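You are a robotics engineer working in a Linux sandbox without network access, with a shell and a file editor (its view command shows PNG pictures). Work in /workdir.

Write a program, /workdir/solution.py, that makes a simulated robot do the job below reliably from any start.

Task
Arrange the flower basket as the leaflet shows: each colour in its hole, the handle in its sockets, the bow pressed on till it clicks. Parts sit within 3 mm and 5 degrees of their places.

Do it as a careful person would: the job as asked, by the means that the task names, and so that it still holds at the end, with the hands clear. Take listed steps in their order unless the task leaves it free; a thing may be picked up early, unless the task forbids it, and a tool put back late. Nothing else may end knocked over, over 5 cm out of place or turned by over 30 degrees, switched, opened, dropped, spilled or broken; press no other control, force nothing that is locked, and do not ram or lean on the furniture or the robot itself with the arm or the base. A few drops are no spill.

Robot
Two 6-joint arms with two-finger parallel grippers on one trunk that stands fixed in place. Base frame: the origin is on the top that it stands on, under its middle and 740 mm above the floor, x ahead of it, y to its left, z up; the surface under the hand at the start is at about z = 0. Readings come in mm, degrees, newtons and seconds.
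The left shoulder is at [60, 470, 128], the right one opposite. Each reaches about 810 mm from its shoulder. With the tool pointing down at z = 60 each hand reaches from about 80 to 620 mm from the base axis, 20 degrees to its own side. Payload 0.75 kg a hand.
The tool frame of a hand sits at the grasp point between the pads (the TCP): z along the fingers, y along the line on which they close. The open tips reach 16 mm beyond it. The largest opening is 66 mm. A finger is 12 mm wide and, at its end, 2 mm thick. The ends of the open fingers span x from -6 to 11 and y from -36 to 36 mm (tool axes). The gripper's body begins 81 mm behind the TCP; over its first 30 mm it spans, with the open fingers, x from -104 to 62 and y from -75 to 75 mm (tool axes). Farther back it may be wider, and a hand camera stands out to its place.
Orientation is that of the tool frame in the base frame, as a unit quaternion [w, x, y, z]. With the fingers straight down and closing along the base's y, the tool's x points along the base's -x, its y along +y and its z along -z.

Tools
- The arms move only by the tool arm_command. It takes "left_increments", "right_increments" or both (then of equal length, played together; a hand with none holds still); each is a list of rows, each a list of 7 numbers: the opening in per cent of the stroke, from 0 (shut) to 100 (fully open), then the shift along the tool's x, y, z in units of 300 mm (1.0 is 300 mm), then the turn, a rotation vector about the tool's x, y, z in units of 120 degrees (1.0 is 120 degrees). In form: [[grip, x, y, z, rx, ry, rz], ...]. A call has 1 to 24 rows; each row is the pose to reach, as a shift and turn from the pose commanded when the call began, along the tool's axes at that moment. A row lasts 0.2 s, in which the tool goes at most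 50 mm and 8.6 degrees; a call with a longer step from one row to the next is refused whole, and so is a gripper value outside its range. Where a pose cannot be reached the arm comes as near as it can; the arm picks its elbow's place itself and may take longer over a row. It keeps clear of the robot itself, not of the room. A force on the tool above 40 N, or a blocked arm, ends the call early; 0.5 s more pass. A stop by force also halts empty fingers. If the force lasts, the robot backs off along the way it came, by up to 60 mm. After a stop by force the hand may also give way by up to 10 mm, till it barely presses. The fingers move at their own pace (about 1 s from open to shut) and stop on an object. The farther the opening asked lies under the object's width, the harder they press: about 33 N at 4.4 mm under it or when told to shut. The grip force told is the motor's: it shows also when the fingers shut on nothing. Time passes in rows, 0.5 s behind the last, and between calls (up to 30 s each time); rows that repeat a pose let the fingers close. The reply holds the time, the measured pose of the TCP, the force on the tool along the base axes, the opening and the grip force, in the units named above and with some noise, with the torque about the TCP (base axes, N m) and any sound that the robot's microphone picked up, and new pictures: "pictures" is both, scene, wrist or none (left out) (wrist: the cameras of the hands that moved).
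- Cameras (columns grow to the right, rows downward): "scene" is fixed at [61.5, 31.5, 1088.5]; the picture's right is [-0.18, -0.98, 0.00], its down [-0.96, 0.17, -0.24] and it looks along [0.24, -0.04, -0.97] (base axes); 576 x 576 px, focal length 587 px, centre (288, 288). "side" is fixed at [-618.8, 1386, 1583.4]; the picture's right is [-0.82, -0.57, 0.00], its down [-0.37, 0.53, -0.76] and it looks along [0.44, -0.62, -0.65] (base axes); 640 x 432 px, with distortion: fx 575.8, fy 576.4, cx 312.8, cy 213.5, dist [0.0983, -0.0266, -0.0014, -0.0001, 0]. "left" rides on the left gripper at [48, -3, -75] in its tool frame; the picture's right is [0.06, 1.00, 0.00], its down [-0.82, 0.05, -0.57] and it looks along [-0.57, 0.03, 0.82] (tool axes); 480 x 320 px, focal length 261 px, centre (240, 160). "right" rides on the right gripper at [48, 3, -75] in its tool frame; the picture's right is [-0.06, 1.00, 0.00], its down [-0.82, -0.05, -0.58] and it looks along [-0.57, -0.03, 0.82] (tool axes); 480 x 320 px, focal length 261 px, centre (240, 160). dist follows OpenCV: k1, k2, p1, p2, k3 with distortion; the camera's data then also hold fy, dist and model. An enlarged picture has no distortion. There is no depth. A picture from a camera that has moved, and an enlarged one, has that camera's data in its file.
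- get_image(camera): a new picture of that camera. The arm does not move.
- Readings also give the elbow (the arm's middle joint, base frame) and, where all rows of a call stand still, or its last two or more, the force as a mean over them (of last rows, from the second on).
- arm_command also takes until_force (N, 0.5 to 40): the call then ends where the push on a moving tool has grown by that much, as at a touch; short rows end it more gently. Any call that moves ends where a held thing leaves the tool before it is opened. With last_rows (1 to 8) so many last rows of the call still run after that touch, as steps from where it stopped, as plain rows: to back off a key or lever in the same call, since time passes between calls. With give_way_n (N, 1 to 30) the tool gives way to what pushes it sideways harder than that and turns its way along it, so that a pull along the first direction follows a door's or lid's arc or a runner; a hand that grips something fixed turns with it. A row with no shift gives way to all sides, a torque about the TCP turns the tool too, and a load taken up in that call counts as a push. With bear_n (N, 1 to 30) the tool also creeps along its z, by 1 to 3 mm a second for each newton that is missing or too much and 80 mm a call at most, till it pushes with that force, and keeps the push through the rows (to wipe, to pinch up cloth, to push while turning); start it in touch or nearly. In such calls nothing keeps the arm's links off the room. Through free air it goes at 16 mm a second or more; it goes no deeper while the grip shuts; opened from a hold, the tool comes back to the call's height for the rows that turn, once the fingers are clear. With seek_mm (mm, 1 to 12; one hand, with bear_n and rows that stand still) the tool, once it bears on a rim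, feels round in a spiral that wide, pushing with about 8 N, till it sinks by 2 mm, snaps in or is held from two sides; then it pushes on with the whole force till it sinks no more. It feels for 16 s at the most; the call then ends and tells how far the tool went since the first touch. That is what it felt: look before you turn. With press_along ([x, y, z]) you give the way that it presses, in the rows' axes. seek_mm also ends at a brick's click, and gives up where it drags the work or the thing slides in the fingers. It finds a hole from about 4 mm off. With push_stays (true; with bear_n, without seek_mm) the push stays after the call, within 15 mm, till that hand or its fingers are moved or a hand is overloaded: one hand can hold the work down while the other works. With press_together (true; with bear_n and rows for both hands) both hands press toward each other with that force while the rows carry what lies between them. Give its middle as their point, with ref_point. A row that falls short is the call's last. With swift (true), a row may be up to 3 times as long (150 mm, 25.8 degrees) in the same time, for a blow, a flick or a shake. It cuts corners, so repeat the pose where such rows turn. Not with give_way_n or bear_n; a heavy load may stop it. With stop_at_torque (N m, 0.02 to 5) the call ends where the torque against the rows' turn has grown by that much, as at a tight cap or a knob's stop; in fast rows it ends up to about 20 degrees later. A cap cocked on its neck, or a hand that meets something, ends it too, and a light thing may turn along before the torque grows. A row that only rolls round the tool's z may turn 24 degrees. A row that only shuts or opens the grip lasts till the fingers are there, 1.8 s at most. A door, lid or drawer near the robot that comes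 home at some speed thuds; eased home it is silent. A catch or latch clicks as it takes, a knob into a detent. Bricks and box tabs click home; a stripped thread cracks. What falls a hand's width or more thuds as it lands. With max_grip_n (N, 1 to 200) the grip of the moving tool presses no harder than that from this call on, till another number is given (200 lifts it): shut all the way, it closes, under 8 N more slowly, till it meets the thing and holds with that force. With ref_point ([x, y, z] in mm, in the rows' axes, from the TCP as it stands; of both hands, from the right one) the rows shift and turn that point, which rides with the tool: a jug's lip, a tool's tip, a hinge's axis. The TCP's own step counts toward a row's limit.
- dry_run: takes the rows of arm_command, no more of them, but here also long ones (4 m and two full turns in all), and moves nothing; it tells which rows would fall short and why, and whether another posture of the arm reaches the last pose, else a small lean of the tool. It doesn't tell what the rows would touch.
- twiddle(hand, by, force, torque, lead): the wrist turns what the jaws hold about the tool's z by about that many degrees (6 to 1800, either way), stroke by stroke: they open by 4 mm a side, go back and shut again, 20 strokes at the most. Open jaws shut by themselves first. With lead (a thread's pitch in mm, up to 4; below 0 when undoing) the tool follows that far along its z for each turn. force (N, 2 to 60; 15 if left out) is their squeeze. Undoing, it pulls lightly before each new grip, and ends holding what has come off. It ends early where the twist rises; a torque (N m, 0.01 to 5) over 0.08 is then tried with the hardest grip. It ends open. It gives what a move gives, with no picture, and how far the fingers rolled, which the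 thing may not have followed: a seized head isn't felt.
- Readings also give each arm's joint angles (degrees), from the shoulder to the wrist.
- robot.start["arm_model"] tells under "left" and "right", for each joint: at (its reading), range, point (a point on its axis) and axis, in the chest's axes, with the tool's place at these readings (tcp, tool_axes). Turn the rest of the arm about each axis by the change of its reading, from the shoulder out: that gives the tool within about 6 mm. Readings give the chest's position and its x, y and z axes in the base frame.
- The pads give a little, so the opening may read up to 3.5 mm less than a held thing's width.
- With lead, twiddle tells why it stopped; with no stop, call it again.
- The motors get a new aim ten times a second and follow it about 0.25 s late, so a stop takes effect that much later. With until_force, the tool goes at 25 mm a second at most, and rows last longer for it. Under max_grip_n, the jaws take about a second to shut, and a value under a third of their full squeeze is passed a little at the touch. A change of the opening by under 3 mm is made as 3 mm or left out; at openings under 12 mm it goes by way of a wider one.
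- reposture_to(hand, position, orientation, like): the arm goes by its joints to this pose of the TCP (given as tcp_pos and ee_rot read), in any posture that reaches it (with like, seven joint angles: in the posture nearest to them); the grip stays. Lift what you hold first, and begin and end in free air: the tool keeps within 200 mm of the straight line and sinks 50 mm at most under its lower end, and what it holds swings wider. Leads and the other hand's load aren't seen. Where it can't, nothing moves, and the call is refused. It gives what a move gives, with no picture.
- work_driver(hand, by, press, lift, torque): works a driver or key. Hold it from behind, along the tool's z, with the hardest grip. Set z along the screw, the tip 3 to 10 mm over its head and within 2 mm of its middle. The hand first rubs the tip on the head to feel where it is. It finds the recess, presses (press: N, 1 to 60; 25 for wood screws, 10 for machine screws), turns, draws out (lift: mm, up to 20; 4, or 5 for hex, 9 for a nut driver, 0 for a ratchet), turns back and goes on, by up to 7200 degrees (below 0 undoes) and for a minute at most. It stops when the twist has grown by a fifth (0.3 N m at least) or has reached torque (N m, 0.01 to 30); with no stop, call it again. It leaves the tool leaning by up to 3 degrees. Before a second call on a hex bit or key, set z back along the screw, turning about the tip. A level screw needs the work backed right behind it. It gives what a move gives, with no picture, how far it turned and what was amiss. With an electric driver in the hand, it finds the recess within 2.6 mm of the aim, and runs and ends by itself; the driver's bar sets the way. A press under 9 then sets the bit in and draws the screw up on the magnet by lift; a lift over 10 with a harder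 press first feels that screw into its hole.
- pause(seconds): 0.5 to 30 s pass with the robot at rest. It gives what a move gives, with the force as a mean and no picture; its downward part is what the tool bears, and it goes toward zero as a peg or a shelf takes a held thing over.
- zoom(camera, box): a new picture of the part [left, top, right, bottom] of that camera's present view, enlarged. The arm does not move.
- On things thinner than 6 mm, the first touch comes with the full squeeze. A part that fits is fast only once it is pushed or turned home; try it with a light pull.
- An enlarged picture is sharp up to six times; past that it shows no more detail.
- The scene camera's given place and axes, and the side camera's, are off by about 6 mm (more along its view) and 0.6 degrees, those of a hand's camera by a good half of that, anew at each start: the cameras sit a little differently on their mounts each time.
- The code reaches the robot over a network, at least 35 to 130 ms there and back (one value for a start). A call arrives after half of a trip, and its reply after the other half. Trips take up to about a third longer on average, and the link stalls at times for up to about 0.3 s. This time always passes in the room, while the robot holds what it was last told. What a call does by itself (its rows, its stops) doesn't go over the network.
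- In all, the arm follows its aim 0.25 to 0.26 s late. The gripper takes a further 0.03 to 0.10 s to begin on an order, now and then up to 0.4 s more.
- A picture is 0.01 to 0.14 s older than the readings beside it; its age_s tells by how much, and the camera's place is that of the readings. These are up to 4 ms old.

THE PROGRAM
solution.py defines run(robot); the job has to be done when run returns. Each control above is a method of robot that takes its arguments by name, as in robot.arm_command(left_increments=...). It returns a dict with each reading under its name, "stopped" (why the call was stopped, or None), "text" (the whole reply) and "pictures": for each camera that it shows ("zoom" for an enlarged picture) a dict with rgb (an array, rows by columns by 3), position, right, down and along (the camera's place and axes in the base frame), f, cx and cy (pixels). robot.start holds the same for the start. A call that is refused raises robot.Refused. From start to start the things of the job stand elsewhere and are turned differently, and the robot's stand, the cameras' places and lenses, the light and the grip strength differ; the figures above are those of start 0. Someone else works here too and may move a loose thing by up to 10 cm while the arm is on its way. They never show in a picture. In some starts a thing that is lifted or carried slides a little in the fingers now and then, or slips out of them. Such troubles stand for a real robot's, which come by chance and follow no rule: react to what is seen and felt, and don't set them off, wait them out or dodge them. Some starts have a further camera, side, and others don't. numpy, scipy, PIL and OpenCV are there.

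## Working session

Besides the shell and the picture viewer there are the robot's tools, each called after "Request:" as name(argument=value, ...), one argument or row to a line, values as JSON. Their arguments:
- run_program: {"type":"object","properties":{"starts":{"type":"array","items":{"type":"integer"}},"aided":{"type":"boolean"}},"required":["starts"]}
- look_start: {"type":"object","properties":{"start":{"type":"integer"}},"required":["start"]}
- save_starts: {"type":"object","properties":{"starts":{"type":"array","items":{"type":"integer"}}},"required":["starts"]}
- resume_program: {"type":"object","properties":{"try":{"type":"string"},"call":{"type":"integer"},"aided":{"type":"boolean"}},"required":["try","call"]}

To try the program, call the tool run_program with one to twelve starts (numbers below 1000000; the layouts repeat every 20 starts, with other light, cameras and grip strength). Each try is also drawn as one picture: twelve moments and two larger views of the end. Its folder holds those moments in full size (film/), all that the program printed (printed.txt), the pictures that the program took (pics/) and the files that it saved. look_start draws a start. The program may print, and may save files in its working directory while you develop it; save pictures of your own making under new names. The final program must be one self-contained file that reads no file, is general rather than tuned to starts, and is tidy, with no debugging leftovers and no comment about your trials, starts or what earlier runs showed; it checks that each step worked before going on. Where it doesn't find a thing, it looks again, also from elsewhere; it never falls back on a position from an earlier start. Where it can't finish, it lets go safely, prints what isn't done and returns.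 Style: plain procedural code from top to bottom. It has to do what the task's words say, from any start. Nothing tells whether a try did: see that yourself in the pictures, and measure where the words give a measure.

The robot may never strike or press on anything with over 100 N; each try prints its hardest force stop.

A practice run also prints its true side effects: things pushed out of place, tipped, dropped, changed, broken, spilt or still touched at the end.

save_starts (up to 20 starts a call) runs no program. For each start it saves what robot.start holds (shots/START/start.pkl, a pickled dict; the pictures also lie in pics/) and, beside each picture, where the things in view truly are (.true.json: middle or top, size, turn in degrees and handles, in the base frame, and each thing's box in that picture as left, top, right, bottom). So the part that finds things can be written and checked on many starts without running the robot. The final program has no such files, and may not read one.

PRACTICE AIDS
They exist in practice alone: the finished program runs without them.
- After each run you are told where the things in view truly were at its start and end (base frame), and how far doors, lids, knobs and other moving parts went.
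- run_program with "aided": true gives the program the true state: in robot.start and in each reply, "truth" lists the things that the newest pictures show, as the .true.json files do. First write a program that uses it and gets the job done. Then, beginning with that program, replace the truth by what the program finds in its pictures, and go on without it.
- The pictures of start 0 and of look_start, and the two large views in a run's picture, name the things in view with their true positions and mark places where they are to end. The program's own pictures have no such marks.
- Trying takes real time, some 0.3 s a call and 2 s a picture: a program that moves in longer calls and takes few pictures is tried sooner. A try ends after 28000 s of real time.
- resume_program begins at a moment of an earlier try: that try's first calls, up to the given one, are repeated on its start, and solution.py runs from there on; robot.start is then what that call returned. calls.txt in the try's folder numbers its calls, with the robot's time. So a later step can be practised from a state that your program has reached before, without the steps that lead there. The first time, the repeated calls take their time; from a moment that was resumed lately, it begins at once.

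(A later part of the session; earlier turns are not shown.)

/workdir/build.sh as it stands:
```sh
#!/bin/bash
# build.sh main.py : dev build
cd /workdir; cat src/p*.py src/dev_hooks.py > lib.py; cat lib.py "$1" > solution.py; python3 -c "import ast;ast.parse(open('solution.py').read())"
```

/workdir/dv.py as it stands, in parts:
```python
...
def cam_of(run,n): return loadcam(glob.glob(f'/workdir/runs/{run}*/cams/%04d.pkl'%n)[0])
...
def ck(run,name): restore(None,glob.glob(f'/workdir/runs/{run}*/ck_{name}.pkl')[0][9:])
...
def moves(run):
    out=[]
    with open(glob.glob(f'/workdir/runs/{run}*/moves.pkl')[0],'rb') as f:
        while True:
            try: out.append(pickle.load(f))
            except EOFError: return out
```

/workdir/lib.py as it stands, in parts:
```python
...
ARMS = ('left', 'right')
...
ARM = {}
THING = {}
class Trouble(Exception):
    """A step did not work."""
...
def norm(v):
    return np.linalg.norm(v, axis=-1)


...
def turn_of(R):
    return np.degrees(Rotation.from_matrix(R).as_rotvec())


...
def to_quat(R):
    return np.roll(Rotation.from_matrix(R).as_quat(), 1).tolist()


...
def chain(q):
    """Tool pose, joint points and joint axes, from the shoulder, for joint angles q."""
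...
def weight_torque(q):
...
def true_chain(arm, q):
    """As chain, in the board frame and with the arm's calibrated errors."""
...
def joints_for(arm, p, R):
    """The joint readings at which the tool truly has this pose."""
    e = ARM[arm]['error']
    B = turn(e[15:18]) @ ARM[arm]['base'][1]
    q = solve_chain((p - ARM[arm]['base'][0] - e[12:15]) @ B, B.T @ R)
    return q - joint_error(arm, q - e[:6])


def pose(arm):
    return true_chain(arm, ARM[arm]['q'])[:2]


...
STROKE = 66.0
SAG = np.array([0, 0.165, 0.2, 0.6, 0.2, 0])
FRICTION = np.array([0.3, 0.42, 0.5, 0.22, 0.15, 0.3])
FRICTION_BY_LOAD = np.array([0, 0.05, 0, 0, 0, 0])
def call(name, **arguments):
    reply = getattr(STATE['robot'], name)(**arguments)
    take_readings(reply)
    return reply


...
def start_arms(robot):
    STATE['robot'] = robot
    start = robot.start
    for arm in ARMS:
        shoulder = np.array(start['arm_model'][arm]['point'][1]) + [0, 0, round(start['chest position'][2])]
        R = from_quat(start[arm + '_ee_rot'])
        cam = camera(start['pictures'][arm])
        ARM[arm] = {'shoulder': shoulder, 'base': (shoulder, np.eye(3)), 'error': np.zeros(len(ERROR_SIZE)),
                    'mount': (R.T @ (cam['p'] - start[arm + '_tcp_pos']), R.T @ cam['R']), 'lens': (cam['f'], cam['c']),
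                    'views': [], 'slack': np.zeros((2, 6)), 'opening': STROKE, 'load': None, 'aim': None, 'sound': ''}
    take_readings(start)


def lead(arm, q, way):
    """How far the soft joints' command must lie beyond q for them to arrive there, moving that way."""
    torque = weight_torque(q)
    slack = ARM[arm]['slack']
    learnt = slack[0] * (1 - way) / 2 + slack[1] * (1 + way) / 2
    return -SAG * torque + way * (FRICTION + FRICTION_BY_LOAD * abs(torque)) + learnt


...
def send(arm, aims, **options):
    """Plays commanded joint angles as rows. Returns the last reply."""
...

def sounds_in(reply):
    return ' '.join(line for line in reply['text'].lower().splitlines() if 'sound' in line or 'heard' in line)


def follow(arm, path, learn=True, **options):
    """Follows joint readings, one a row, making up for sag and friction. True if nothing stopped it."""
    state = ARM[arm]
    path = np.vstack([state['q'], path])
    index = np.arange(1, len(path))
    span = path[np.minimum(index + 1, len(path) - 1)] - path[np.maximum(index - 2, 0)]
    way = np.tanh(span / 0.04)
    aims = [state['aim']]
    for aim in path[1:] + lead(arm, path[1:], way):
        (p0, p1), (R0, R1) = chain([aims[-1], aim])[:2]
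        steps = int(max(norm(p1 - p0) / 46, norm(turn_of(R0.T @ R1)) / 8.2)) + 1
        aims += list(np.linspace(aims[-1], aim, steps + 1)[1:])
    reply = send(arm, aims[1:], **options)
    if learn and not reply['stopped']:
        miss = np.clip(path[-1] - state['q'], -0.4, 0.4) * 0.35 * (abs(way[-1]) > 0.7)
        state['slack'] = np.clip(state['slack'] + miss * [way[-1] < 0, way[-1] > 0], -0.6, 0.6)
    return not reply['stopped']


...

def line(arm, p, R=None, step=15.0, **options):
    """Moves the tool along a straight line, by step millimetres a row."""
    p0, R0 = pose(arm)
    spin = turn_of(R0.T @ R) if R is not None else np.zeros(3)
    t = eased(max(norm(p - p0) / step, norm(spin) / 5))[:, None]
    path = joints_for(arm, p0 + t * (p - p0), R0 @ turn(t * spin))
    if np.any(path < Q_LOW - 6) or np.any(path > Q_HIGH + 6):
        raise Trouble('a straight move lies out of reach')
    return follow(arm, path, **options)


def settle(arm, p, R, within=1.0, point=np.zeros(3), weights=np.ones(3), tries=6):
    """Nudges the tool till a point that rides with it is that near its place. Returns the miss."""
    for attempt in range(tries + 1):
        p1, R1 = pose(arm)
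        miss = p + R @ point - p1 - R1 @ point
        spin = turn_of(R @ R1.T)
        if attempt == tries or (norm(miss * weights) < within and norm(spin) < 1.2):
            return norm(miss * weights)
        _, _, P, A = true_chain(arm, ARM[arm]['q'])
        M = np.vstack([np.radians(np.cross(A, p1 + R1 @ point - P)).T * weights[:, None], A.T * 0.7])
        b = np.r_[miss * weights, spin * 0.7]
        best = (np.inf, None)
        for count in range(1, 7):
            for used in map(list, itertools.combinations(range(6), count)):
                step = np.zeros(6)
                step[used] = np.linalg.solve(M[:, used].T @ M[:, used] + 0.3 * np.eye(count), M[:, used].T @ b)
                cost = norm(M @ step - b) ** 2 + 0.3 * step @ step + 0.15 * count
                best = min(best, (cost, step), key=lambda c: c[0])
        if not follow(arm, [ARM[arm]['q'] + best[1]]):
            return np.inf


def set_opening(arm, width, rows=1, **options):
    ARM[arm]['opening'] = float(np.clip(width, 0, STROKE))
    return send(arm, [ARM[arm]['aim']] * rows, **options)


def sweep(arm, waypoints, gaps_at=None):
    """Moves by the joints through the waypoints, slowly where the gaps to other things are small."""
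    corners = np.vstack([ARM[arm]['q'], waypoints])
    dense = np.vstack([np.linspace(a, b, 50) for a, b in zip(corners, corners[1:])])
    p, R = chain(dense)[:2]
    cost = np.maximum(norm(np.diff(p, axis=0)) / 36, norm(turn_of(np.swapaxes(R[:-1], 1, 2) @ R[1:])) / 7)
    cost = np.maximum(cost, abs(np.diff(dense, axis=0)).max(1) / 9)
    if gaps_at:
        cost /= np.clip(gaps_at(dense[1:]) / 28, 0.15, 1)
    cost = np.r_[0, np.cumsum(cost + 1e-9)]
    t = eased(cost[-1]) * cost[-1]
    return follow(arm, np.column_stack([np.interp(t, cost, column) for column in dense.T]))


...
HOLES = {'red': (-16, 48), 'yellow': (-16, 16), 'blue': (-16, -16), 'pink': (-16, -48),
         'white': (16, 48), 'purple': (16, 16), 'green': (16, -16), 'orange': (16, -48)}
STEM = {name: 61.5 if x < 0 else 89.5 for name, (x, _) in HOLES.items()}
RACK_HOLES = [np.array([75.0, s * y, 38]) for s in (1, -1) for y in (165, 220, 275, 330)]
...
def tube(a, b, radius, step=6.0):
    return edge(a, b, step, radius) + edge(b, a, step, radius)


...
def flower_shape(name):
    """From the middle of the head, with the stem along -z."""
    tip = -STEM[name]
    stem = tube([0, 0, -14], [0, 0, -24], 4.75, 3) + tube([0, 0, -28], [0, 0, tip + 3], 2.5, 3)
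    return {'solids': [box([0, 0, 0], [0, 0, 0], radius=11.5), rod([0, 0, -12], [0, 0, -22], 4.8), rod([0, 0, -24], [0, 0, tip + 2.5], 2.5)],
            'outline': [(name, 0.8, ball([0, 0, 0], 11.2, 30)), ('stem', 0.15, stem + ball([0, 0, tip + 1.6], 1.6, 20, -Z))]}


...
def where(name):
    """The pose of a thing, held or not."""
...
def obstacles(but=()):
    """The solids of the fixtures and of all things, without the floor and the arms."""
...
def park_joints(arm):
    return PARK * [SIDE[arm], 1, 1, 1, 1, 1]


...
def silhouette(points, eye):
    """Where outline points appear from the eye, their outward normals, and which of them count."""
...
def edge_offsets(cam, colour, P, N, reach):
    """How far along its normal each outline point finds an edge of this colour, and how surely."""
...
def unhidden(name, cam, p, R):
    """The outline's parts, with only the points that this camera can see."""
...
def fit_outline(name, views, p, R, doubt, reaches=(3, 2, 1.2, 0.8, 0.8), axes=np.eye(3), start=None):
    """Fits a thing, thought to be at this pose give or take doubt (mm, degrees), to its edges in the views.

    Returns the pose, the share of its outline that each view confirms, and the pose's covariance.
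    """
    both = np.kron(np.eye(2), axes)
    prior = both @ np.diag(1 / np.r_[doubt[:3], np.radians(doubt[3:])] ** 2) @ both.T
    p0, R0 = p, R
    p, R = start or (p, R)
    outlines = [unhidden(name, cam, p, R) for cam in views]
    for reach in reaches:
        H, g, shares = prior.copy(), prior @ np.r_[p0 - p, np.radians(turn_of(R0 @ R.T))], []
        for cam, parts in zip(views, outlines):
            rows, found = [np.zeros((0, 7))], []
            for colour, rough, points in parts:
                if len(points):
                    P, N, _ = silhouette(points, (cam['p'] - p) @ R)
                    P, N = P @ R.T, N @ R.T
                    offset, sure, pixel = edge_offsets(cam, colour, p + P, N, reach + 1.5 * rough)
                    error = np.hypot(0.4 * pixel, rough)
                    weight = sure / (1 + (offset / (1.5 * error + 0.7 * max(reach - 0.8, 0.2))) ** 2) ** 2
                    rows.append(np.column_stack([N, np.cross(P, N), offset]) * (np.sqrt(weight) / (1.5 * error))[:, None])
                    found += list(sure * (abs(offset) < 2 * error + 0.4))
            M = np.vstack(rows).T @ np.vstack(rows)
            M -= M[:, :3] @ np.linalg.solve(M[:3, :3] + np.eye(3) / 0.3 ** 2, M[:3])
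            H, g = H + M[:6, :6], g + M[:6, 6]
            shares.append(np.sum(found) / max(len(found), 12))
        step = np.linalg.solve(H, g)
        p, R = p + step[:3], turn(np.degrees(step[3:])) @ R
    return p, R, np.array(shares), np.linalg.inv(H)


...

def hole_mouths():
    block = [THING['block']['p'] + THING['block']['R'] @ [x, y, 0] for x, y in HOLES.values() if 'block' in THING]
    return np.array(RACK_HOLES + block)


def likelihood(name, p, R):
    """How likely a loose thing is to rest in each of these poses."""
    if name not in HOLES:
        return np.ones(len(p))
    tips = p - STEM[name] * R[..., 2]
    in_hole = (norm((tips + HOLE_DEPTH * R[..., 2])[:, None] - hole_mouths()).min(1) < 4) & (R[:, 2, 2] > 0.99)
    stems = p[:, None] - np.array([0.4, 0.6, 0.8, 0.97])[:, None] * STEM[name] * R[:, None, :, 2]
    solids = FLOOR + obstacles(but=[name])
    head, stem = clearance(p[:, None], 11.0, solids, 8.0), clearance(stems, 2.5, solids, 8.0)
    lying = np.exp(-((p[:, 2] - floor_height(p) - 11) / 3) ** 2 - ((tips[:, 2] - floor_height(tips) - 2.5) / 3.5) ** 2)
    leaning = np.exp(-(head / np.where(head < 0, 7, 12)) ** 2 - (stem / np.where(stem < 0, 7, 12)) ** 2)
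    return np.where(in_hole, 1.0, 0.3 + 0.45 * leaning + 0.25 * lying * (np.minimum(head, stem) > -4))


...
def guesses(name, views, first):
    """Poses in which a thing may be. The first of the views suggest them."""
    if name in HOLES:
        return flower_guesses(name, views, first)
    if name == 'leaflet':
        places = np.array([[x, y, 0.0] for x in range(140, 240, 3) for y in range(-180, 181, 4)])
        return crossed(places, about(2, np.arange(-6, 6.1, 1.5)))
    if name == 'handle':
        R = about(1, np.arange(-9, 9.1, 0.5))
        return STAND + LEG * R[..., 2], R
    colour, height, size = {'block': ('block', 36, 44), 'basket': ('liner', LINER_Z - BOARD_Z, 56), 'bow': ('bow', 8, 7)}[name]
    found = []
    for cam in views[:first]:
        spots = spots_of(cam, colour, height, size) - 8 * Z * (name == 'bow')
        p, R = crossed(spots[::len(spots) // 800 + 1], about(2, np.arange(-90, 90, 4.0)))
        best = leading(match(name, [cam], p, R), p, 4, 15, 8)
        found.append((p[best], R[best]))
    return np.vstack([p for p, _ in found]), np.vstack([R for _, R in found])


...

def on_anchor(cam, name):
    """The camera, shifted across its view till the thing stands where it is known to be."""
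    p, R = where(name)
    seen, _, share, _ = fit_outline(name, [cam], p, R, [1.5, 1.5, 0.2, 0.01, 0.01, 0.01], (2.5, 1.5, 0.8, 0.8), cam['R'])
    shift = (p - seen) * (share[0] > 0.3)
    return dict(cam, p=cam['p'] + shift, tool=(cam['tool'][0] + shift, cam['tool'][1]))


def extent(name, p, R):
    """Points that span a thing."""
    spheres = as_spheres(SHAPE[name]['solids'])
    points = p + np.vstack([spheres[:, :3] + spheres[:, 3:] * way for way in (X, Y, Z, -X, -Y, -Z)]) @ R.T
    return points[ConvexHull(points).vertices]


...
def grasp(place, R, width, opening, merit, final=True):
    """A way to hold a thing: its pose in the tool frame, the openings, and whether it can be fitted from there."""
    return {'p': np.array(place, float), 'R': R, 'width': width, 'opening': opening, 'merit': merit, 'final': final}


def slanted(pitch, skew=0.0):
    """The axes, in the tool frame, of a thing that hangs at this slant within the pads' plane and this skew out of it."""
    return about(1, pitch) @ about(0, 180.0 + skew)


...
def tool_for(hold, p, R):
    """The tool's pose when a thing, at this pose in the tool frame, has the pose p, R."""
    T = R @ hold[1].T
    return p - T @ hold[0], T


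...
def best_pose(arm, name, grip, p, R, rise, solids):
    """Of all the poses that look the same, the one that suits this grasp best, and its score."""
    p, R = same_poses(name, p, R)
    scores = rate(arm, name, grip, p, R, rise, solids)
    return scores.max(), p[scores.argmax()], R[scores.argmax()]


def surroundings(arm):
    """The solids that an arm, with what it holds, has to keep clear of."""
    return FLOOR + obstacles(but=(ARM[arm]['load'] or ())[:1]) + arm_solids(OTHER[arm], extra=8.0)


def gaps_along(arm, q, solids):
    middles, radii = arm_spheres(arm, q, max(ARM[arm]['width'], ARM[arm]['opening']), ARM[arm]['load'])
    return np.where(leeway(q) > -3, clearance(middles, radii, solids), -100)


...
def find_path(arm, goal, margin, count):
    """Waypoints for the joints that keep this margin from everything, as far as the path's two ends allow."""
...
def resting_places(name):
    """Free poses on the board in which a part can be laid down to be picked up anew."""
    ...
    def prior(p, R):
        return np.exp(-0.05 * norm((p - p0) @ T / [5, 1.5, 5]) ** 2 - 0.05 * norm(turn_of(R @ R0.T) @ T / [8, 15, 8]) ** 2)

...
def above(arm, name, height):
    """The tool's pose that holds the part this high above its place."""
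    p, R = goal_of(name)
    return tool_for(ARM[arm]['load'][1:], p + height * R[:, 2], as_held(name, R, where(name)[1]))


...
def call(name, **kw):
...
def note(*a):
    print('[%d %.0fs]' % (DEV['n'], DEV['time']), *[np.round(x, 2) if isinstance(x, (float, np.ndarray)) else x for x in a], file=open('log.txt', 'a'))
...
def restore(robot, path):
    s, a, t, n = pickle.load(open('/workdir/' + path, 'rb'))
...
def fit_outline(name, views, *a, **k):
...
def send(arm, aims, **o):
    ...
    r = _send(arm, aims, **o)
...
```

View /workdir/pics/a.png

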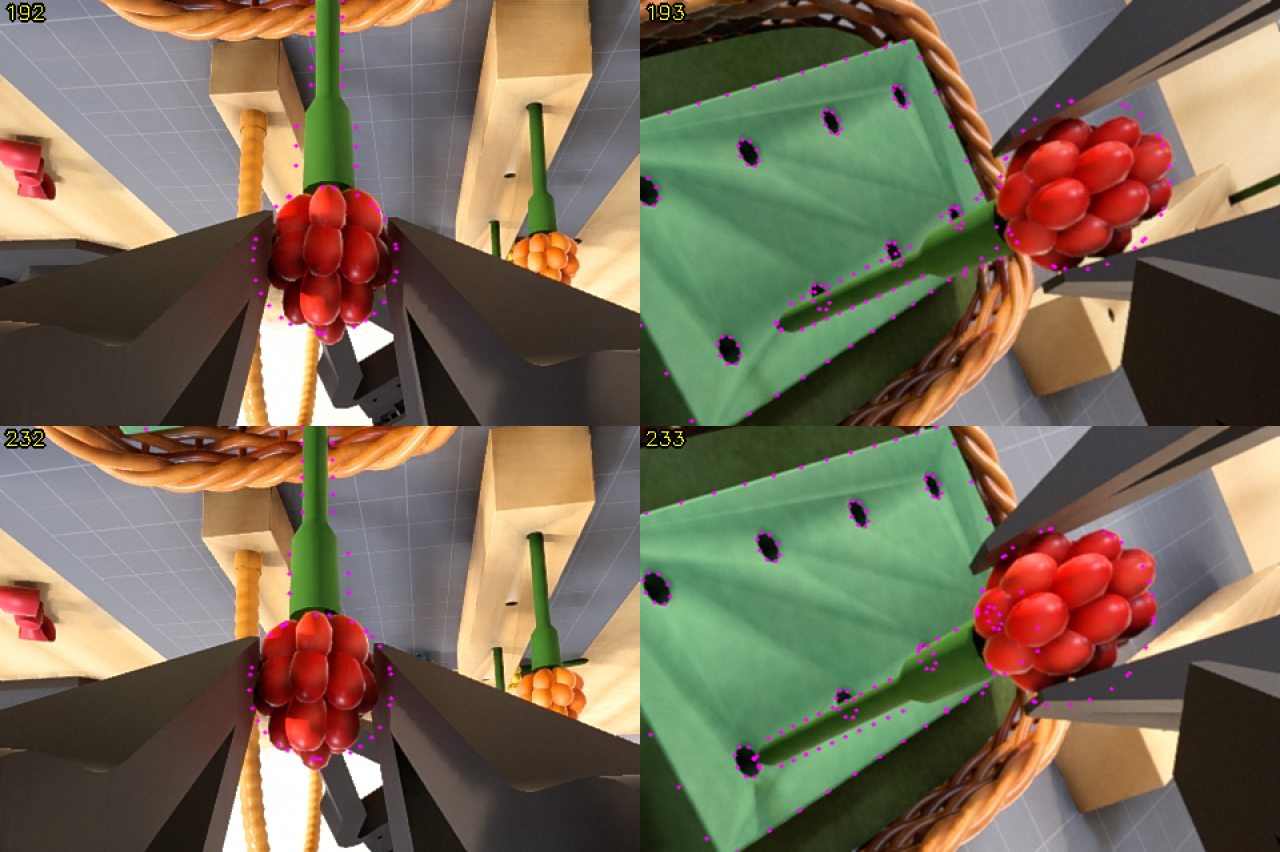

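```bash
cd /workdir && for d in runs/010_* runs/012_* runs/015*; do echo $d $(stat -c '%y' $d/cams/$(ls $d/cams | head -1) | cut -c12-19) $(stat -c '%y' $d/printed.txt | cut -c12-19) $(tail -1 $d/calls.txt | cut -c1-60); done; ./lg 013 . 200 | tail -32; ls runs/015*; cat runs/015*/printed.txt | tail -5 | cut -c1-300
```

```text
runs/010_start0 11:29:40 11:29:30 62 79.1 s zoom
runs/010_start1 11:29:40 11:29:31 62 79.7 s zoom
runs/010_start2 11:30:10 11:30:00 62 85.3 s zoom
runs/010_start3 11:29:40 11:29:31 62 81.2 s zoom
runs/010_start4 11:29:54 11:29:45 62 82.6 s zoom
runs/010_start5 11:29:56 11:29:46 64 86.5 s zoom
runs/010_start6 11:29:54 11:29:45 62 79.6 s zoom
runs/010_start7 11:29:53 11:29:45 62 77.3 s zoom
runs/010_start8 11:30:08 11:29:59 62 83.4 s zoom
runs/010_start9 11:29:41 11:29:31 62 81.6 s zoom
runs/012_start1 12:05:07 12:04:58 101 86.0 s zoom
runs/012_start10 12:05:06 12:04:58 98 91.7 s zoom
runs/012_start17 12:05:06 12:04:58 125 90.3 s zoom
runs/012_start4 12:05:15 12:05:07 95 89.4 s zoom
runs/012_start5 12:05:06 12:04:57 125 97.6 s zoom
runs/015_start7 12:44:57 12:48:14 260 341.2 s zoom
[96 122s] refit basket score 0.78 0.53 shares [0.85 0.99] p [ 0.38  0.09 44.74] z [ 0. -0.  1.] moved [ 0.74 -0.69  0.17] 0.05 sd [0.27 0.25 0.06 0.06 0.06 0.11]
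[101 130s] refit block score 0.66 0.27 shares [0.87 1.  ] p [-67.93 260.06  41.17] z [0. 0. 1.] moved [ 0.35  0.18 -0.46] 0.54 sd [0.27 0.23 0.25 0.11 0.18 0.07]
[101 130s] plan -3.51 left [ 3. -0.  2.]
[105 135s] refit block score 0.75 0.73 shares [1.   0.88 1.  ] p [-68.   260.18  41.16] z [-0.  0.  1.] moved [-0.07  0.11 -0.01] 0.13 sd [0.2  0.19 0.21 0.1  0.17 0.06]
[105 135s] settle 1.1
[107 138s] settle 0.66
[108 140s] settle 0.91 [ 0.04  0.73 -0.55]
[109 141s] width 55.6
[112 145s] load block score 0.72 shares [1.] in hand [ 1.94 -0.11  0.69] change [ 0.   -0.38 -0.05] [-0.23 -0.23 -0.14] sd [0.3  0.33 0.39 0.26 0.37 0.13]
[112 145s] CHECKPOINT picked real 153s
[112 145s] bring block -3.16
[120 162s] anchor shifts [0. 0. 0.] [-0.26  0.37  0.01]
[120 162s] load block score 0.67 shares [0.99 0.95] in hand [ 2.09 -0.22  0.32] change [ 0.15 -0.11 -0.37] [0.05 0.41 0.11] sd [0.25 0.23 0.26 0.14 0.21 0.12]
[120 162s] miss [[-0.65  1.63 24.77]
 [-1.28  1.65 23.  ]]
[127 168s] line up 0.2
[129 168s] anchor shifts [0. 0. 0.] [-0.17  0.21  0.  ]
[129 168s] load block score 0.67 shares [0.97 0.96] in hand [ 2.17 -0.29  0.39] change [ 0.09 -0.08  0.07] [ 0.05 -0.11  0.01] sd [0.25 0.23 0.27 0.15 0.22 0.11]
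[129 168s] miss [[ 0.08  0.13 20.53]
 [-0.57  0.14 19.76]]
[129 168s] CHECKPOINT brought real 185s
calls.txt
cams
ck_red.pkl
ck_red_over.pkl
film
film.png
fits
log.txt
pics
printed.txt
solution.py
    travel(arm, joints_for(arm, P + 25 * Z, T))
    ~~~~~~^^^^^^^^^^^^^^^^^^^^^^^^^^^^^^^^^^^^^
  File "solution.py", line 1500, in travel
    raise Trouble('the ' + arm + ' arm found no free way')
<run_path>.Trouble: the right arm found no free way
```

```bash
cd /workdir && cp -r src bak/src_$(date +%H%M) && cat > t21.py <<'E'
from dv import *
ck('015','red')
m=moves('015')
last=[x for x in m if x['arm']=='right'][-1]
ARM['right']['q']=last['q']; ARM['right']['width']=19.2; ARM['right']['opening']=0
ARM['left']['q']=park_joints('left')
R=slanted(-90.) if slanted(-90.)[0,2]>0 else slanted(90.)
ARM['right']['load']=('yellow',np.array([1.62,1.06,7.16]),R)
print(last['q'],where('yellow'))
P,T=resting_places('yellow')
load=ARM['right']['load']; grip=grasp(load[1],load[2],19,29,0)
for k in np.nonzero(norm(P-[-115,-130,17])<2)[0]:
    sc,p,Rr=best_pose('right','yellow',grip,P[k]+2*Z,T[k],25.,obstacles(but=['yellow']))
    if sc>-1.1:
        Pp,Tt=tool_for(load[1:],p,Rr); goal=joints_for('right',Pp+25*Z,Tt)
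        print(sc,goal,gaps_along('right',np.array([last['q'],goal]),surroundings('right')))
        for margin,count in ((16,30),(16,60),(9,90),(5,140)):
            t=time.time(); r=find_path('right',goal,margin,count); print(margin,count,None if r is None else len(r),'%.1f'%(time.time()-t))
E
python3 t21.py; cat t11.py both.sh
```

```text
from dv import *
import sys
for s in map(int,sys.argv[1:]):
    restore(None,'runs/'+base_run(s)+'ck_cal.pkl'); set_truth(s); out=[]; t0=time.time()
    for a in ARMS:
        if len(ARM[a]['views'])<9: ARM[a]['error']*=0
    for name in ORDER:
        txt=name[:3]+':'
        for k in range(3):
            plans=plan_pick(name)
            if not plans: txt+='NONE'; break
            sc,arm,g,at,rest=plans[0]
            pitch=np.degrees(np.arctan2(-g['R'][0,2],-g['R'][2,2]))
            txt+='%s%d%s(%.0f)'%(arm[0],round(pitch),('' if abs(g['R'][1,2])<.01 else 'k') if g['width']>10 else 'c' if g['width']>6 else 's',sc)
            if rest is None: break
            txt+='>'; THING[name]={'p':rest[0],'R':rest[1]}
        out.append(txt); p,R=goal_of(name); THING[name]={'p':p,'R':R}
    print(s,'%.0fs'%(time.time()-t0),' '.join(out),flush=True)
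export OMP_NUM_THREADS=1 OPENBLAS_NUM_THREADS=1
python3 $1 0 1 2 3 4 5 6 7 8 9 > o1.txt 2>&1 & python3 $1 10 11 12 13 14 15 16 17 18 19 > o2.txt 2>&1; wait; cat o1.txt o2.txt
[ -n "$2" ] && python3 -c "
from dv import *
sheet([np.array(Image.open(f'pics/a{k}.png')) for k in (0,10)],1)"Traceback (most recent call last):
  File "/workdir/t21.py", line 3, in <module>
    m=moves('015')
  File "/workdir/dv.py", line 116, in moves
    with open(glob.glob(f'/workdir/runs/{run}*/moves.pkl')[0],'rb') as f:
              ~~~~~~~~~~~~~~~~~~~~~~~~~~~~~~~~~~~~~~~~~~~~^^^
IndexError: list index out of range
```

```bash
cd /workdir && cat > t21.py <<'E'
from dv import *
ck('015','red')
last=cam_of('015',260)
ARM['right']['q']=last['q']; ARM['right']['width']=19.2; ARM['right']['opening']=0
ARM['left']['q']=park_joints('left')
R=slanted(-90.) if slanted(-90.)[0,2]>0 else slanted(90.)
ARM['right']['load']=('yellow',np.array([1.62,1.06,7.16]),R)
print(last['q'],where('yellow'))
P,T=resting_places('yellow')
load=ARM['right']['load']; grip=grasp(load[1],load[2],19,29,0)
for k in np.nonzero(norm(P-[-115,-130,17])<2)[0]:
    sc,p,Rr=best_pose('right','yellow',grip,P[k]+2*Z,T[k],25.,obstacles(but=['yellow']))
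    if sc>-1.1:
        Pp,Tt=tool_for(load[1:],p,Rr); goal=joints_for('right',Pp+25*Z,Tt)
        print(sc,goal,gaps_along('right',np.array([last['q'],goal]),surroundings('right')))
        for margin,count in ((16,30),(16,60),(9,90),(5,140)):
            t=time.time(); r=find_path('right',goal,margin,count); print(margin,count,None if r is None else len(r),'%.1f'%(time.time()-t))
E
python3 t21.py; ls runs/ | tail -4; cat e8.py | head -30
```

```text
[12.21 22.23 95.18  1.47 74.43 19.82] (array([  95.56, -383.97,   42.39]), array([[-0.17, -0.11, -0.98],
       [ 0.02, -0.99,  0.11],
       [-0.99,  0.  ,  0.17]]))
-1.0113712157166248 [ 58.92  17.21 102.57   7.01  67.6   57.55] [22.12 17.89]
16 30 None 2.2
16 60 None 4.2
9 90 None 6.6
5 140 None 11.8
-1.0278626506751254 [ 65.17  19.64  98.69  -5.36  72.16 -20.69] [22.12 26.39]
16 30 None 2.2
16 60 None 4.3
9 90 None 6.9
5 140 None 12.4
014_start7
015_start7
016_start7
017_start7
def run(robot):
    restore(robot,'runs/015_start7/ck_red_over.pkl')
    arm,name='left','red'
    line(arm,*above(arm,name,46),4.0)
    a=ARM[arm]['aim'].copy(); E=np.eye(6)
    def rec(t):
        r=DEV['last']; q=ARM[arm]['q']; p,R,P,A=chain(q)
        tau=(np.cross(A,(p-P)/1000)@np.array(r[arm+'_force']))+A@np.array(r[arm+'_wrist_torque'])
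        note(t,q-a,'tau',tau)
    for k in range(3): send(arm,[a]); rec('hold')
    for k in range(5): send(arm,[a+.002*(k%2-.5)*E[0]]); rec('tiny')
    for k in range(5): send(arm,[a+.05*(k%2-.5)*E[0]]); rec('small')
    for k in range(6): send(arm,[a+.3*(k%2-.5)*E[0]]); rec('mid')
    for k in range(6): send(arm,[a+3*E[5],a]); rec('wiggle')
    for k in range(5): send(arm,[a+2*E[4],a,a,a]); rec('wiggle4')
    for k in range(8):
        p,R=chain(a+.2*(k+1)*E[4])[:2]
        call('reposture_to',hand=arm,position=(p+ARM[arm]['shoulder']).tolist(),orientation=to_quat(R)); rec('repost')
```

```bash
cd /workdir && cat >> t21.py <<'E'
E
sed -i 's/^        for margin,count in.*$/        for margin,count in ():/' t21.py && cat >> t21.py <<'E'
q=np.linspace(last['q'],goal,25); print(gaps_along('right',q,surroundings('right')))
up=joints_for('right',pose('right')[0]+120*Z,pose('right')[1]); print(up,gaps_along('right',np.linspace(last['q'],up,10),surroundings('right')))
up2=joints_for('right',Pp+150*Z,Tt); print(up2,gaps_along('right',np.linspace(up,up2,20),surroundings('right')),gaps_along('right',np.linspace(goal,up2,20),surroundings('right')))
E
python3 t21.py; ./lg 017 . 120 | head -24
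```

```text
[12.21 22.23 95.18  1.47 74.43 19.82] (array([  95.56, -383.97,   42.39]), array([[-0.17, -0.11, -0.98],
       [ 0.02, -0.99,  0.11],
       [-0.99,  0.  ,  0.17]]))
-1.0113712157166248 [ 58.92  17.21 102.57   7.01  67.6   57.55] [22.12 17.89]
-1.0278626506751254 [ 65.17  19.64  98.69  -5.36  72.16 -20.69] [22.12 26.39]
[ 22.12   9.65  -1.39  -6.94  -6.88  -6.82  -6.76  -6.03  -4.04  -5.27  -6.9   -6.38  -7.79 -11.87 -15.01 -15.63 -13.5  -11.52  -9.57  -4.72  -1.92   3.05  16.83  26.37  26.39]
[12.22 15.44 81.49  1.32 94.88 20.9 ] [22.12 26.81 30.   30.   30.   30.   30.   30.   30.   30.  ]
[ 65.09  12.46  84.21  -5.13  93.77 -22.15] [30.   30.   30.   30.   30.   30.   30.   30.   30.   30.   25.23 14.7   5.2   2.77  5.94 16.64 30.   30.   30.   30.  ] [26.39 30.   30.   30.   30.   30.   30.   30.   30.   30.   30.   30.   30.   30.   30.   30.   30.   30.   30.   30.  ]
[235 299s] hold [-0.2   2.04  0.26  0.56  0.33 -0.14] tau [ 0.37  0.17 -0.96 -0.1  -0.85  0.01]
[236 300s] hold [-0.2   2.03  0.25  0.55  0.34 -0.15] tau [ 0.35  0.9  -0.37  0.02 -0.67 -0.  ]
[237 300s] hold [-0.2   2.01  0.26  0.59  0.31 -0.13] tau [ 0.5   0.68 -0.62 -0.02 -0.78  0.03]
[238 301s] tiny [-0.18  1.99  0.25  0.59  0.33 -0.14] tau [ 0.45  0.94 -0.51 -0.02 -0.8  -0.05]
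[239 302s] tiny [-0.18  1.97  0.27  0.58  0.31 -0.13] tau [-0.16  0.15 -0.99 -0.28 -0.76 -0.03]
[240 303s] tiny [-0.18  1.96  0.27  0.58  0.32 -0.13] tau [-0.11  0.5  -0.57 -0.12 -0.62  0.02]
[241 303s] tiny [-0.18  1.95  0.26  0.58  0.33 -0.14] tau [ 0.51  0.17 -0.78 -0.05 -0.72  0.01]
[242 304s] tiny [-0.18  1.9   0.31  0.59  0.31 -0.14] tau [ 0.09  0.87 -0.47 -0.05 -0.7   0.02]
[243 305s] small [-0.14  1.85  0.34  0.58  0.32 -0.13] tau [ 0.64 -0.01 -1.3  -0.17 -1.    0.02]
[244 306s] small [-0.14  1.84  0.34  0.57  0.34 -0.13] tau [ 0.54  0.41 -0.93 -0.12 -0.89 -0.02]
[245 306s] small [-0.13  1.83  0.34  0.57  0.36 -0.13] tau [ 1.19  0.73 -0.79  0.08 -1.02  0.01]
[246 307s] small [-0.12  1.83  0.33  0.57  0.35 -0.13] tau [-0.2   0.52 -0.23 -0.07 -0.37  0.02]
[247 308s] small [-0.12  1.82  0.32  0.56  0.36 -0.17] tau [ 0.07  0.71 -0.02  0.04 -0.32  0.01]
[248 309s] mid [-0.1   1.8   0.35  0.54  0.36 -0.12] tau [ 0.2   0.73 -0.08  0.02 -0.35 -0.03]
[249 310s] mid [-0.11  1.79  0.34  0.54  0.47 -0.14] tau [ 0.12  0.37  0.09  0.06 -0.11 -0.02]
[250 310s] mid [-0.1   1.78  0.41  0.58  0.3  -0.12] tau [ 1.09  0.11 -1.36 -0.07 -1.15 -0.  ]
[251 311s] mid [-0.13  1.71  0.49  0.62  0.26 -0.13] tau [ 0.19  0.12 -0.99 -0.23 -0.83 -0.05]
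[252 312s] mid [-0.13  1.71  0.48  0.62  0.26 -0.14] tau [ 0.09  0.49 -0.29  0.03 -0.4   0.03]
[253 313s] mid [-0.15  1.71  0.45  0.58  0.44 -0.17] tau [-0.02  0.52  0.27  0.11 -0.03  0.  ]
[254 314s] wiggle [-0.13  1.7   0.45  0.46  0.41  0.22] tau [ 0.42  0.85 -0.23  0.07 -0.6   0.04]
[255 315s] wiggle [-0.12  1.66  0.51  0.47  0.09  0.44] tau [ 0.44  0.55 -0.84 -0.09 -0.85  0.03]
[256 316s] wiggle [-0.11  1.66  0.56  0.49 -0.07  0.21] tau [ 0.7   0.44 -1.   -0.08 -0.99  0.01]
[257 317s] wiggle [-0.1   1.63  0.62  0.38  0.14  0.43] tau [ 0.05  0.68 -0.13  0.02 -0.33  0.04]
[258 318s] wiggle [-0.1   1.59  0.64  0.4   0.19  0.54] tau [-0.17  0.55 -0.33 -0.03 -0.43  0.06]
```

```bash
cd /workdir && cat > e9.py <<'E'
def run(robot):
    restore(robot,'runs/015_start7/ck_red_over.pkl')
    arm,name='left','red'
    def tip():
        p,R=where(name); return p-STEM[name]*R[:,2]
    for size,rows,n in ((0.5,1,10),(1,1,12),(2,1,10),(2,4,8),(4,8,6),(8,8,3),(8,20,3)):
        line(arm,*above(arm,name,75),6.0)
        line(arm,*above(arm,name,62),2.0)
        out=[];dq=[]
        for k in range(n):
            p,R=pose(arm); t0=tip(); q0=ARM[arm]['q'].copy()
            d=joints_for(arm,p-size*Z,R)-joints_for(arm,p,R)
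            send(arm,[ARM[arm]['aim']+d*(i+1)/rows for i in range(rows)])
            out.append(tip()-t0+size*Z); dq.append(ARM[arm]['q']-q0-d)
        out=np.array(out); dq=np.array(dq)
        note(size,rows,'d',d,'mean',out.mean(0),'sd',out.std(0),'cum sd',np.cumsum(out,0).std(0),'joints',dq.mean(0),dq.std(0))
E
./build.sh e9.py
```

```text
(no output)
```

Request:
resume_program(
  try="015_start7",
  call=233,
)

```text
start 7: the program ran to its end; ended at 397 s after 66 calls; force stops 0; side effects: posy red is still touched; posy red does not stay where it was left; picture: runs/018_start7/film.png
truly, at the start (base frame, mm): stem block middle [277.0, 265.0, 24.0], turned 103.0 degrees; red bud bunch middle [383.0, 261.0, 14.0], turned -174.0 degrees; yellow bud bunch middle [464.0, -381.0, 14.0], turned -94.0 degrees; blue bud bunch middle [389.0, -375.0, 13.0], turned -150.0 degrees; pink bud bunch middle [382.0, -101.0, 16.0], turned -96.0 degrees; white bud bunch middle [421.0, 225.0, 61.0], turned -90.0 degrees; purple bud bunch middle [421.0, -270.0, 61.0], turned -90.0 degrees; green bud bunch middle [419.0, 334.0, 61.0], turned -90.0 degrees; orange bud bunch middle [421.0, -160.0, 61.0], turned -90.0 degrees; basket handle middle [310.0, -245.0, 97.0], turned -90.0 degrees; ribbon bow middle [151.0, -243.0, 8.0], turned -116.0 degrees; cane flower basket middle [345.0, 5.0, 32.0], turned -90.0 degrees; grey parts board middle [345.0, 5.0, 19.0], turned -90.0 degrees
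truly, at the end (base frame, mm): stem block middle [345.0, 5.0, 46.0], turned 90.0 degrees; red bud bunch middle [362.0, -43.0, 111.0], turned 32.0 degrees; yellow bud bunch middle [464.0, -381.0, 14.0], turned -94.0 degrees; blue bud bunch middle [389.0, -375.0, 13.0], turned -150.0 degrees; pink bud bunch middle [382.0, -101.0, 16.0], turned -96.0 degrees; white bud bunch middle [421.0, 225.0, 61.0], turned -90.0 degrees; purple bud bunch middle [421.0, -270.0, 61.0], turned -90.0 degrees; green bud bunch middle [419.0, 334.0, 61.0], turned -90.0 degrees; orange bud bunch middle [421.0, -160.0, 61.0], turned -90.0 degrees; basket handle middle [310.0, -245.0, 97.0], turned -90.0 degrees; ribbon bow middle [151.0, -243.0, 8.0], turned -116.0 degrees; cane flower basket middle [345.0, 5.0, 32.0], turned -90.0 degrees; grey parts board middle [345.0, 5.0, 19.0], turned -90.0 degrees; basket leaflet middle [630.0, 5.0, 133.0], turned -90.0 degrees
```

```bash
cd /workdir && ./lg 018 . 260
```

```text
[245 309s] 0.5 1 d [ 0.    0.02  0.06 -0.04 -0.06  0.07] mean [0.09 0.   0.12] sd [0.24 0.12 0.39] cum sd [0.42 0.13 0.64] joints [ 0.   -0.01 -0.01  0.01 -0.01 -0.03] [0.01 0.01 0.06 0.04 0.08 0.05]
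[259 322s] 1 1 d [ 0.    0.05  0.12 -0.09 -0.11  0.15] mean [0.03 0.04 0.  ] sd [0.29 0.16 0.65] cum sd [0.3  0.15 0.57] joints [ 0.   -0.    0.    0.01 -0.   -0.01] [0.02 0.06 0.12 0.06 0.11 0.11]
[271 334s] 2 1 d [ 0.    0.1   0.22 -0.18 -0.22  0.3 ] mean [0.05 0.03 0.06] sd [0.34 0.29 0.46] cum sd [0.37 0.18 0.31] joints [-0.   -0.01 -0.    0.02 -0.01 -0.03] [0.02 0.11 0.15 0.03 0.08 0.07]
[281 350s] 2 4 d [ 0.    0.1   0.23 -0.18 -0.22  0.29] mean [0.03 0.02 0.13] sd [0.37 0.4  0.81] cum sd [0.21 0.25 0.51] joints [-0.   -0.01 -0.    0.02 -0.01 -0.04] [0.02 0.08 0.18 0.08 0.15 0.14]
[289 368s] 4 8 d [ 0.    0.21  0.43 -0.37 -0.44  0.6 ] mean [ 0.15  0.09 -0.09] sd [0.4  0.44 0.56] cum sd [0.35 0.28 0.39] joints [ 0.01  0.01 -0.02  0.03  0.   -0.05] [0.02 0.15 0.3  0.11 0.22 0.15]
[294 379s] 8 8 d [ 0.    0.41  0.87 -0.73 -0.88  1.19] mean [ 0.15 -0.05  0.25] sd [0.08 0.17 0.39] cum sd [0.13 0.14 0.42] joints [ 0.    0.04 -0.14  0.09  0.12 -0.02] [0.   0.08 0.2  0.06 0.21 0.19]
[299 397s] 8 20 d [ 0.    0.42  0.87 -0.72 -0.88  1.18] mean [0.14 0.35 0.1 ] sd [0.5  0.26 0.62] cum sd [0.37 0.14 0.35] joints [ 0.01 -0.07  0.07  0.07 -0.06 -0.13] [0.01 0.09 0.07 0.02 0.05 0.18]
```

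```bash
cd /workdir && python3 - <<'E'
import re
def sub(path, old, new, count=1):
    s=open(path).read()
    assert old in s, (path, old[:60])
    open(path,'w').write(s.replace(old,new,count))
def between(path, a, b, new):
    s=open(path).read(); i=s.index(a); j=s.index(b,i) if b else len(s)
    open(path,'w').write(s[:i]+new+s[j:])
open('ed.py','w').write('''def sub(path, old, new, count=1):
    path='/workdir/src/'+[f for f in __import__("os").listdir('/workdir/src') if f.startswith(path)][0]
    s=open(path).read()
    assert old in s, (path, old[:60])
    open(path,'w').write(s.replace(old,new,count))
def between(path, a, b, new):
    path='/workdir/src/'+[f for f in __import__("os").listdir('/workdir/src') if f.startswith(path)][0]
    s=open(path).read(); i=s.index(a); j=s.index(b,i) if b else len(s)
    open(path,'w').write(s[:i]+new+s[j:])
''')
E
python3 - <<'E'
import sys; sys.path.insert(0,'/workdir')
from ed import *
# motion
sub('p1',"""'views': [], 'slack': np.zeros((2, 6)), 'opening': STROKE, 'load': None, 'aim': None, 'sound': ''}""",
"""'views': [], 'slack': np.zeros((2, 6)), 'opening': STROKE, 'load': None, 'sound': ''}""")
between('p1','def lead(','def sounds_in','''def friction(q):
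    return FRICTION + FRICTION_BY_LOAD * abs(weight_torque(q))


def lead(arm, q, way):
    """How far the soft joints' command must lie beyond q for them to arrive there, moving that way."""
    slack = ARM[arm]['slack']
    learnt = slack[0] * (1 - way) / 2 + slack[1] * (1 + way) / 2
    return -SAG * weight_torque(q) + way * friction(q) + learnt


def reset_aim(arm, q=None):
    """Gives the arm an absolute command, so that its commanded pose is known."""
    q = ARM[arm]['q'] if q is None else q
    aim = q + lead(arm, q, 0)
    p, R = chain(aim)[:2]
    call('reposture_to', hand=arm, position=(p + ARM[arm]['shoulder']).tolist(), orientation=to_quat(R))
    ARM[arm].update(aim=aim, aim_lost=False, pull=np.zeros(6))


def send(arm, aims, **options):
    """Plays commanded joint angles as rows. True if nothing stopped them."""
    state = ARM[arm]
    for first in range(0, len(aims), 24):
        part = np.array(aims[first:first + 24])
        p0, R0 = chain(state['aim'])[:2]
        p, R = chain(part)[:2]
        grip = np.full((len(part), 1), 100 * state['opening'] / STROKE)
        rows = np.hstack([grip, (p - p0) @ R0 / 300, turn_of(R0.T @ R) / 120])
        reply = call('arm_command', **{arm + '_increments': rows.tolist()}, **options)
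        state['sound'] += sounds_in(reply)
        for aim in part:
            state.update(aim=aim, pull=np.clip(state['pull'] + (aim - state['aim']) / friction(aim), -1, 1))
        if reply['stopped'] or 'bear_n' in options:
            state.update(aim=state['q'] + lead(arm, state['q'], 0), aim_lost=True, pull=np.zeros(6))
        if state['load'] and state['width'] < 0.5 * state['held_width']:
            name, state['load'] = state['load'][0], None
            del THING[name]
            raise Trouble('the ' + name + ' slipped out of the fingers')
        if reply['stopped']:
            return False
    return True


''')
sub('p1',"""    reply = send(arm, aims[1:], **options)
    if learn and not reply['stopped']:
        miss = np.clip(path[-1] - state['q'], -0.4, 0.4) * 0.35 * (abs(way[-1]) > 0.7)
        state['slack'] = np.clip(state['slack'] + miss * [way[-1] < 0, way[-1] > 0], -0.6, 0.6)
    return not reply['stopped']
""","""    if not send(arm, aims[1:]):
        raise Trouble('the ' + arm + ' arm was stopped on its way')
    if learn:
        miss = np.clip(path[-1] - state['q'], -0.4, 0.4) * 0.35 * (abs(way[-1]) > 0.7)
        state['slack'] = np.clip(state['slack'] + miss * [way[-1] < 0, way[-1] > 0], -0.6, 0.6)
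""")
sub('p1','''def follow(arm, path, learn=True, **options):
    """Follows joint readings, one a row, making up for sag and friction. True if nothing stopped it."""''','''def follow(arm, path, learn=True):
    """Follows joint readings, one a row, making up for sag and friction."""''')
sub('p1','def line(arm, p, R=None, step=15.0, **options):','def line(arm, p, R, step, learn=True):')
sub('p1',"spin = turn_of(R0.T @ R) if R is not None else np.zeros(3)","spin = turn_of(R0.T @ R)")
sub('p1',"    return follow(arm, path, **options)\n","    follow(arm, path, learn)\n")
sub('p1',"    return follow(arm, np.column_stack","    follow(arm, np.column_stack")
between('p1','def settle(','def set_opening','''def nudge(arm, p, R, points):
    """A small step of the tool toward a pose, exact for these points that ride with it.

    A joint that turns back has to cross its dead zone, which is inexact, so such joints are spared where possible.
    """
    state = ARM[arm]
    tool, T, P, A = true_chain(arm, state['q'])
    weights = np.array([1, 1, 0.6]) / np.sqrt(len(points))
    now = tool + points @ T.T
    M = np.vstack([np.radians(np.cross(A, point - P)).T * weights[:, None] for point in now] + [0.6 * A.T])
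    b = np.r_[((p + points @ R.T - now) * weights).ravel(), 0.6 * turn_of(R @ T.T)]
    choices = []
    for used in map(np.array, itertools.product((0.0, 1.0), repeat=6)):
        step = used * np.linalg.solve((M * used).T @ (M * used) + 0.1 * np.eye(6), (M * used).T @ b)
        crossing = used * (np.sign(step) - state['pull'])
        cost = norm(M @ step - b) ** 2 + 0.1 * step @ step + norm(0.05 * crossing * norm(M.T)) ** 2
        choices.append((cost, step + 0.9 * crossing * friction(state['q'])))
    step = min(choices, key=lambda choice: choice[0])[1]
    if not send(arm, [state['aim'] + step / max(1, abs(step).max() / 2.5)]):
        raise Trouble('the ' + arm + ' arm was stopped on its way')


def home_in(arm, p, R, points, way, step, within=None):
    """Comes down the way to a pose in small steps, then, if within is given, brings the points that near their places."""
    def miss():
        tool, T = pose(arm)
        return tool + points @ T.T - p - points @ R.T

    for left in range(max(1, round(miss().mean(0) @ way / step)), 0, -1):
        nudge(arm, p + way * (miss().mean(0) @ way) * (left - 1) / left if within else
              p + way * max(miss().mean(0) @ way - step, 0), R, points)
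    for _ in range(4):
        if within and norm(miss() * [1, 1, 0.5]).max() > within:
            nudge(arm, p, R, points)
    note('home_in', miss(), turn_of(pose(arm)[1] @ R.T))


''')
sub('p1','''def set_opening(arm, width, rows=1, **options):
    ARM[arm]['opening'] = float(np.clip(width, 0, STROKE))
    return send(arm, [ARM[arm]['aim']] * rows, **options)''','''def set_opening(arm, width, **options):
    ARM[arm]['opening'] = float(np.clip(width, 0, STROKE))
    send(arm, [ARM[arm]['aim']], **options)''')
# shapes
sub('p2',"tube([0, 0, -14], [0, 0, -24], 4.75, 3) + tube([0, 0, -28], [0, 0, tip + 3], 2.5, 3)","tube([0, 0, -14], [0, 0, -24], 4.45, 3) + tube([0, 0, -29], [0, 0, tip + 3], 2.3, 3)")
# seeing
between('p4','    outlines = [unhidden','        step = np.linalg.solve(H, g)','''    outlines = [unhidden(name, cam, p, R) for cam in views]
    swell = np.zeros((len(views), 2))
    for reach in reaches:
        H, g, shares = prior.copy(), prior @ np.r_[p0 - p, np.radians(turn_of(R0 @ R.T))], []
        for i, cam in enumerate(views):
            M, found = np.zeros((7, 7)), []
            for k, (colour, rough, points) in enumerate(outlines[i]):
                if len(points):
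                    P, N, _ = silhouette(points, (cam['p'] - p) @ R)
                    P, N = P @ R.T, N @ R.T
                    offset, sure, pixel = edge_offsets(cam, colour, p + P + swell[i, k] * N, N, reach + 1.5 * rough)
                    error = np.hypot(0.4 * pixel, rough)
                    weight = sure / (1 + (offset / (1.5 * error + 0.7 * max(reach - 0.8, 0.2))) ** 2) ** 2 / (1.5 * error) ** 2
                    rows = np.column_stack([N, np.cross(P, N), offset + swell[i, k], np.ones(len(P))])
                    S = rows.T * weight @ rows
                    swell[i, k] = np.clip(S[7, 6] / (S[7, 7] + 1 / 0.3 ** 2), -0.7, 0.7)
                    M += S[:7, :7] - np.outer(S[7, :7], S[7, :7]) / (S[7, 7] + 1 / 0.3 ** 2)
                    found += list(sure * (abs(offset) < 2 * error + 0.4))
            M -= M[:, :3] @ np.linalg.solve(M[:3, :3] + np.eye(3) / cam.get('doubt', 0.4) ** 2, M[:3])
            H, g = H + M[:6, :6], g + M[:6, 6]
            shares.append(np.sum(found) / max(len(found), 12))
''')
sub('p4','''    Returns the pose, the share of its outline that each view confirms, and the pose's covariance.''','''    In each view the outline may be a little swollen or shrunk, and the camera a little out of place.
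    Returns the pose, the share of its outline that each view confirms, and the pose's covariance.''')
between('p4','def on_anchor','def extent','''def on_anchor(cam, name):
    """The camera, shifted across its view till the thing stands where it is known to be."""
    p, R = where(name)
    seen, _, share, spread = fit_outline(name, [dict(cam, doubt=0.05)], p, R, [0.8, 0.8, 0.1, 0.01, 0.01, 0.01], (2, 1.5, 0.8, 0.8), cam['R'])
    if share[0] < 0.35:
        return dict(cam, doubt=0.6)
    moved = dict(cam, p=cam['p'] + p - seen, doubt=np.clip(np.sqrt(np.trace(spread[:3, :3])), 0.2, 0.6))
    return dict(moved, tool=(cam['tool'][0] + p - seen, cam['tool'][1])) if 'tool' in cam else moved


''')
between('p4','def hole_mouths','def likelihood','''def fitted(name):
    return name in THING and THING[name]['fitted']


def hole_mouths():
    block = [THING['block']['p'] + THING['block']['R'] @ [x, y, 0] for x, y in HOLES.values() if fitted('block')]
    return np.array(RACK_HOLES + block)


''')
sub('p4',"""'bow': ('bow', 8, 7)}[name]
""","""'bow': ('bow', 8, 7)}[name]
    if name == 'basket' and fitted('block'):
        colour, size = 'block', 44
""")
E
cat > t22.py <<'E'
from dv import *
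ck('015','red_over')
for n in THING: THING[n]['fitted']=n in('basket','block')
L=ARM['left']['load']
for a,b in ((192,193),(202,203),(212,213),(222,223),(232,233)):
  for sh in (-1,1):
    cs=[cam_of('015',a),cam_of('015',b)]
    for arm in ARMS: ARM[arm]['q']=cs[1]['arms'][arm]
    ARM['left']['load']=('red',L[1]+[0,sh,0],L[2])
    v=[on_anchor(c,'block') for c in cs]
    p0,R0=where('red'); T=pose('left')[1]
    p,R,s,cov=fit_outline('red',v,p0,R0,[3,1,3,5,8,5],(2.5,1.5,1,.8,.8,.8),T)
    tool=pose('left')[0]
    print(a,s,(p-tool)@T,(p-61.5*R[:,2]-tool)@T,v[1]['p']-cs[1]['p'],[c['doubt'] for c in v])
E
./build.sh e9.py; python3 t22.py
```

```text
192 [0.93 0.96] [3.94 0.23 8.2 ] [49.23 -2.94 49.68] [0.19 0.09 0.17] [0.6, np.float64(0.2)]
192 [0.74 0.96] [3.62 0.49 8.27] [48.87 -2.78 49.8 ] [0.19 0.09 0.17] [0.6, np.float64(0.2)]
202 [0.72 0.91] [4.07 0.33 7.6 ] [48.75 -2.7  49.75] [ 0.1  -0.26 -0.22] [0.6, np.float64(0.2)]
202 [0.74 0.92] [3.89 0.59 7.77] [48.72 -2.54 49.75] [ 0.11 -0.26 -0.21] [0.6, np.float64(0.2)]
212 [0.98 0.95] [3.66 0.14 8.19] [49.07 -2.84 49.56] [ 0.12 -0.37 -0.31] [0.6, np.float64(0.2)]
212 [0.78 0.97] [3.63 0.5  8.25] [49.07 -2.85 49.55] [ 0.12 -0.37 -0.31] [0.6, np.float64(0.2)]
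222 [0.99 0.97] [ 3.85 -0.07  8.05] [48.95 -2.79 49.77] [ 0.17 -0.29 -0.22] [0.6, np.float64(0.2)]
222 [0.87 0.97] [3.44 0.3  8.3 ] [48.72 -2.75 49.81] [ 0.17 -0.29 -0.22] [0.6, np.float64(0.2)]
232 [0.98 0.98] [ 3.74 -0.24  8.16] [48.93 -2.68 49.8 ] [ 0.15 -0.26 -0.19] [0.6, np.float64(0.2)]
232 [0.82 0.94] [3.52 0.32 8.27] [48.76 -2.75 49.81] [ 0.15 -0.26 -0.19] [0.6, np.float64(0.2)]
```

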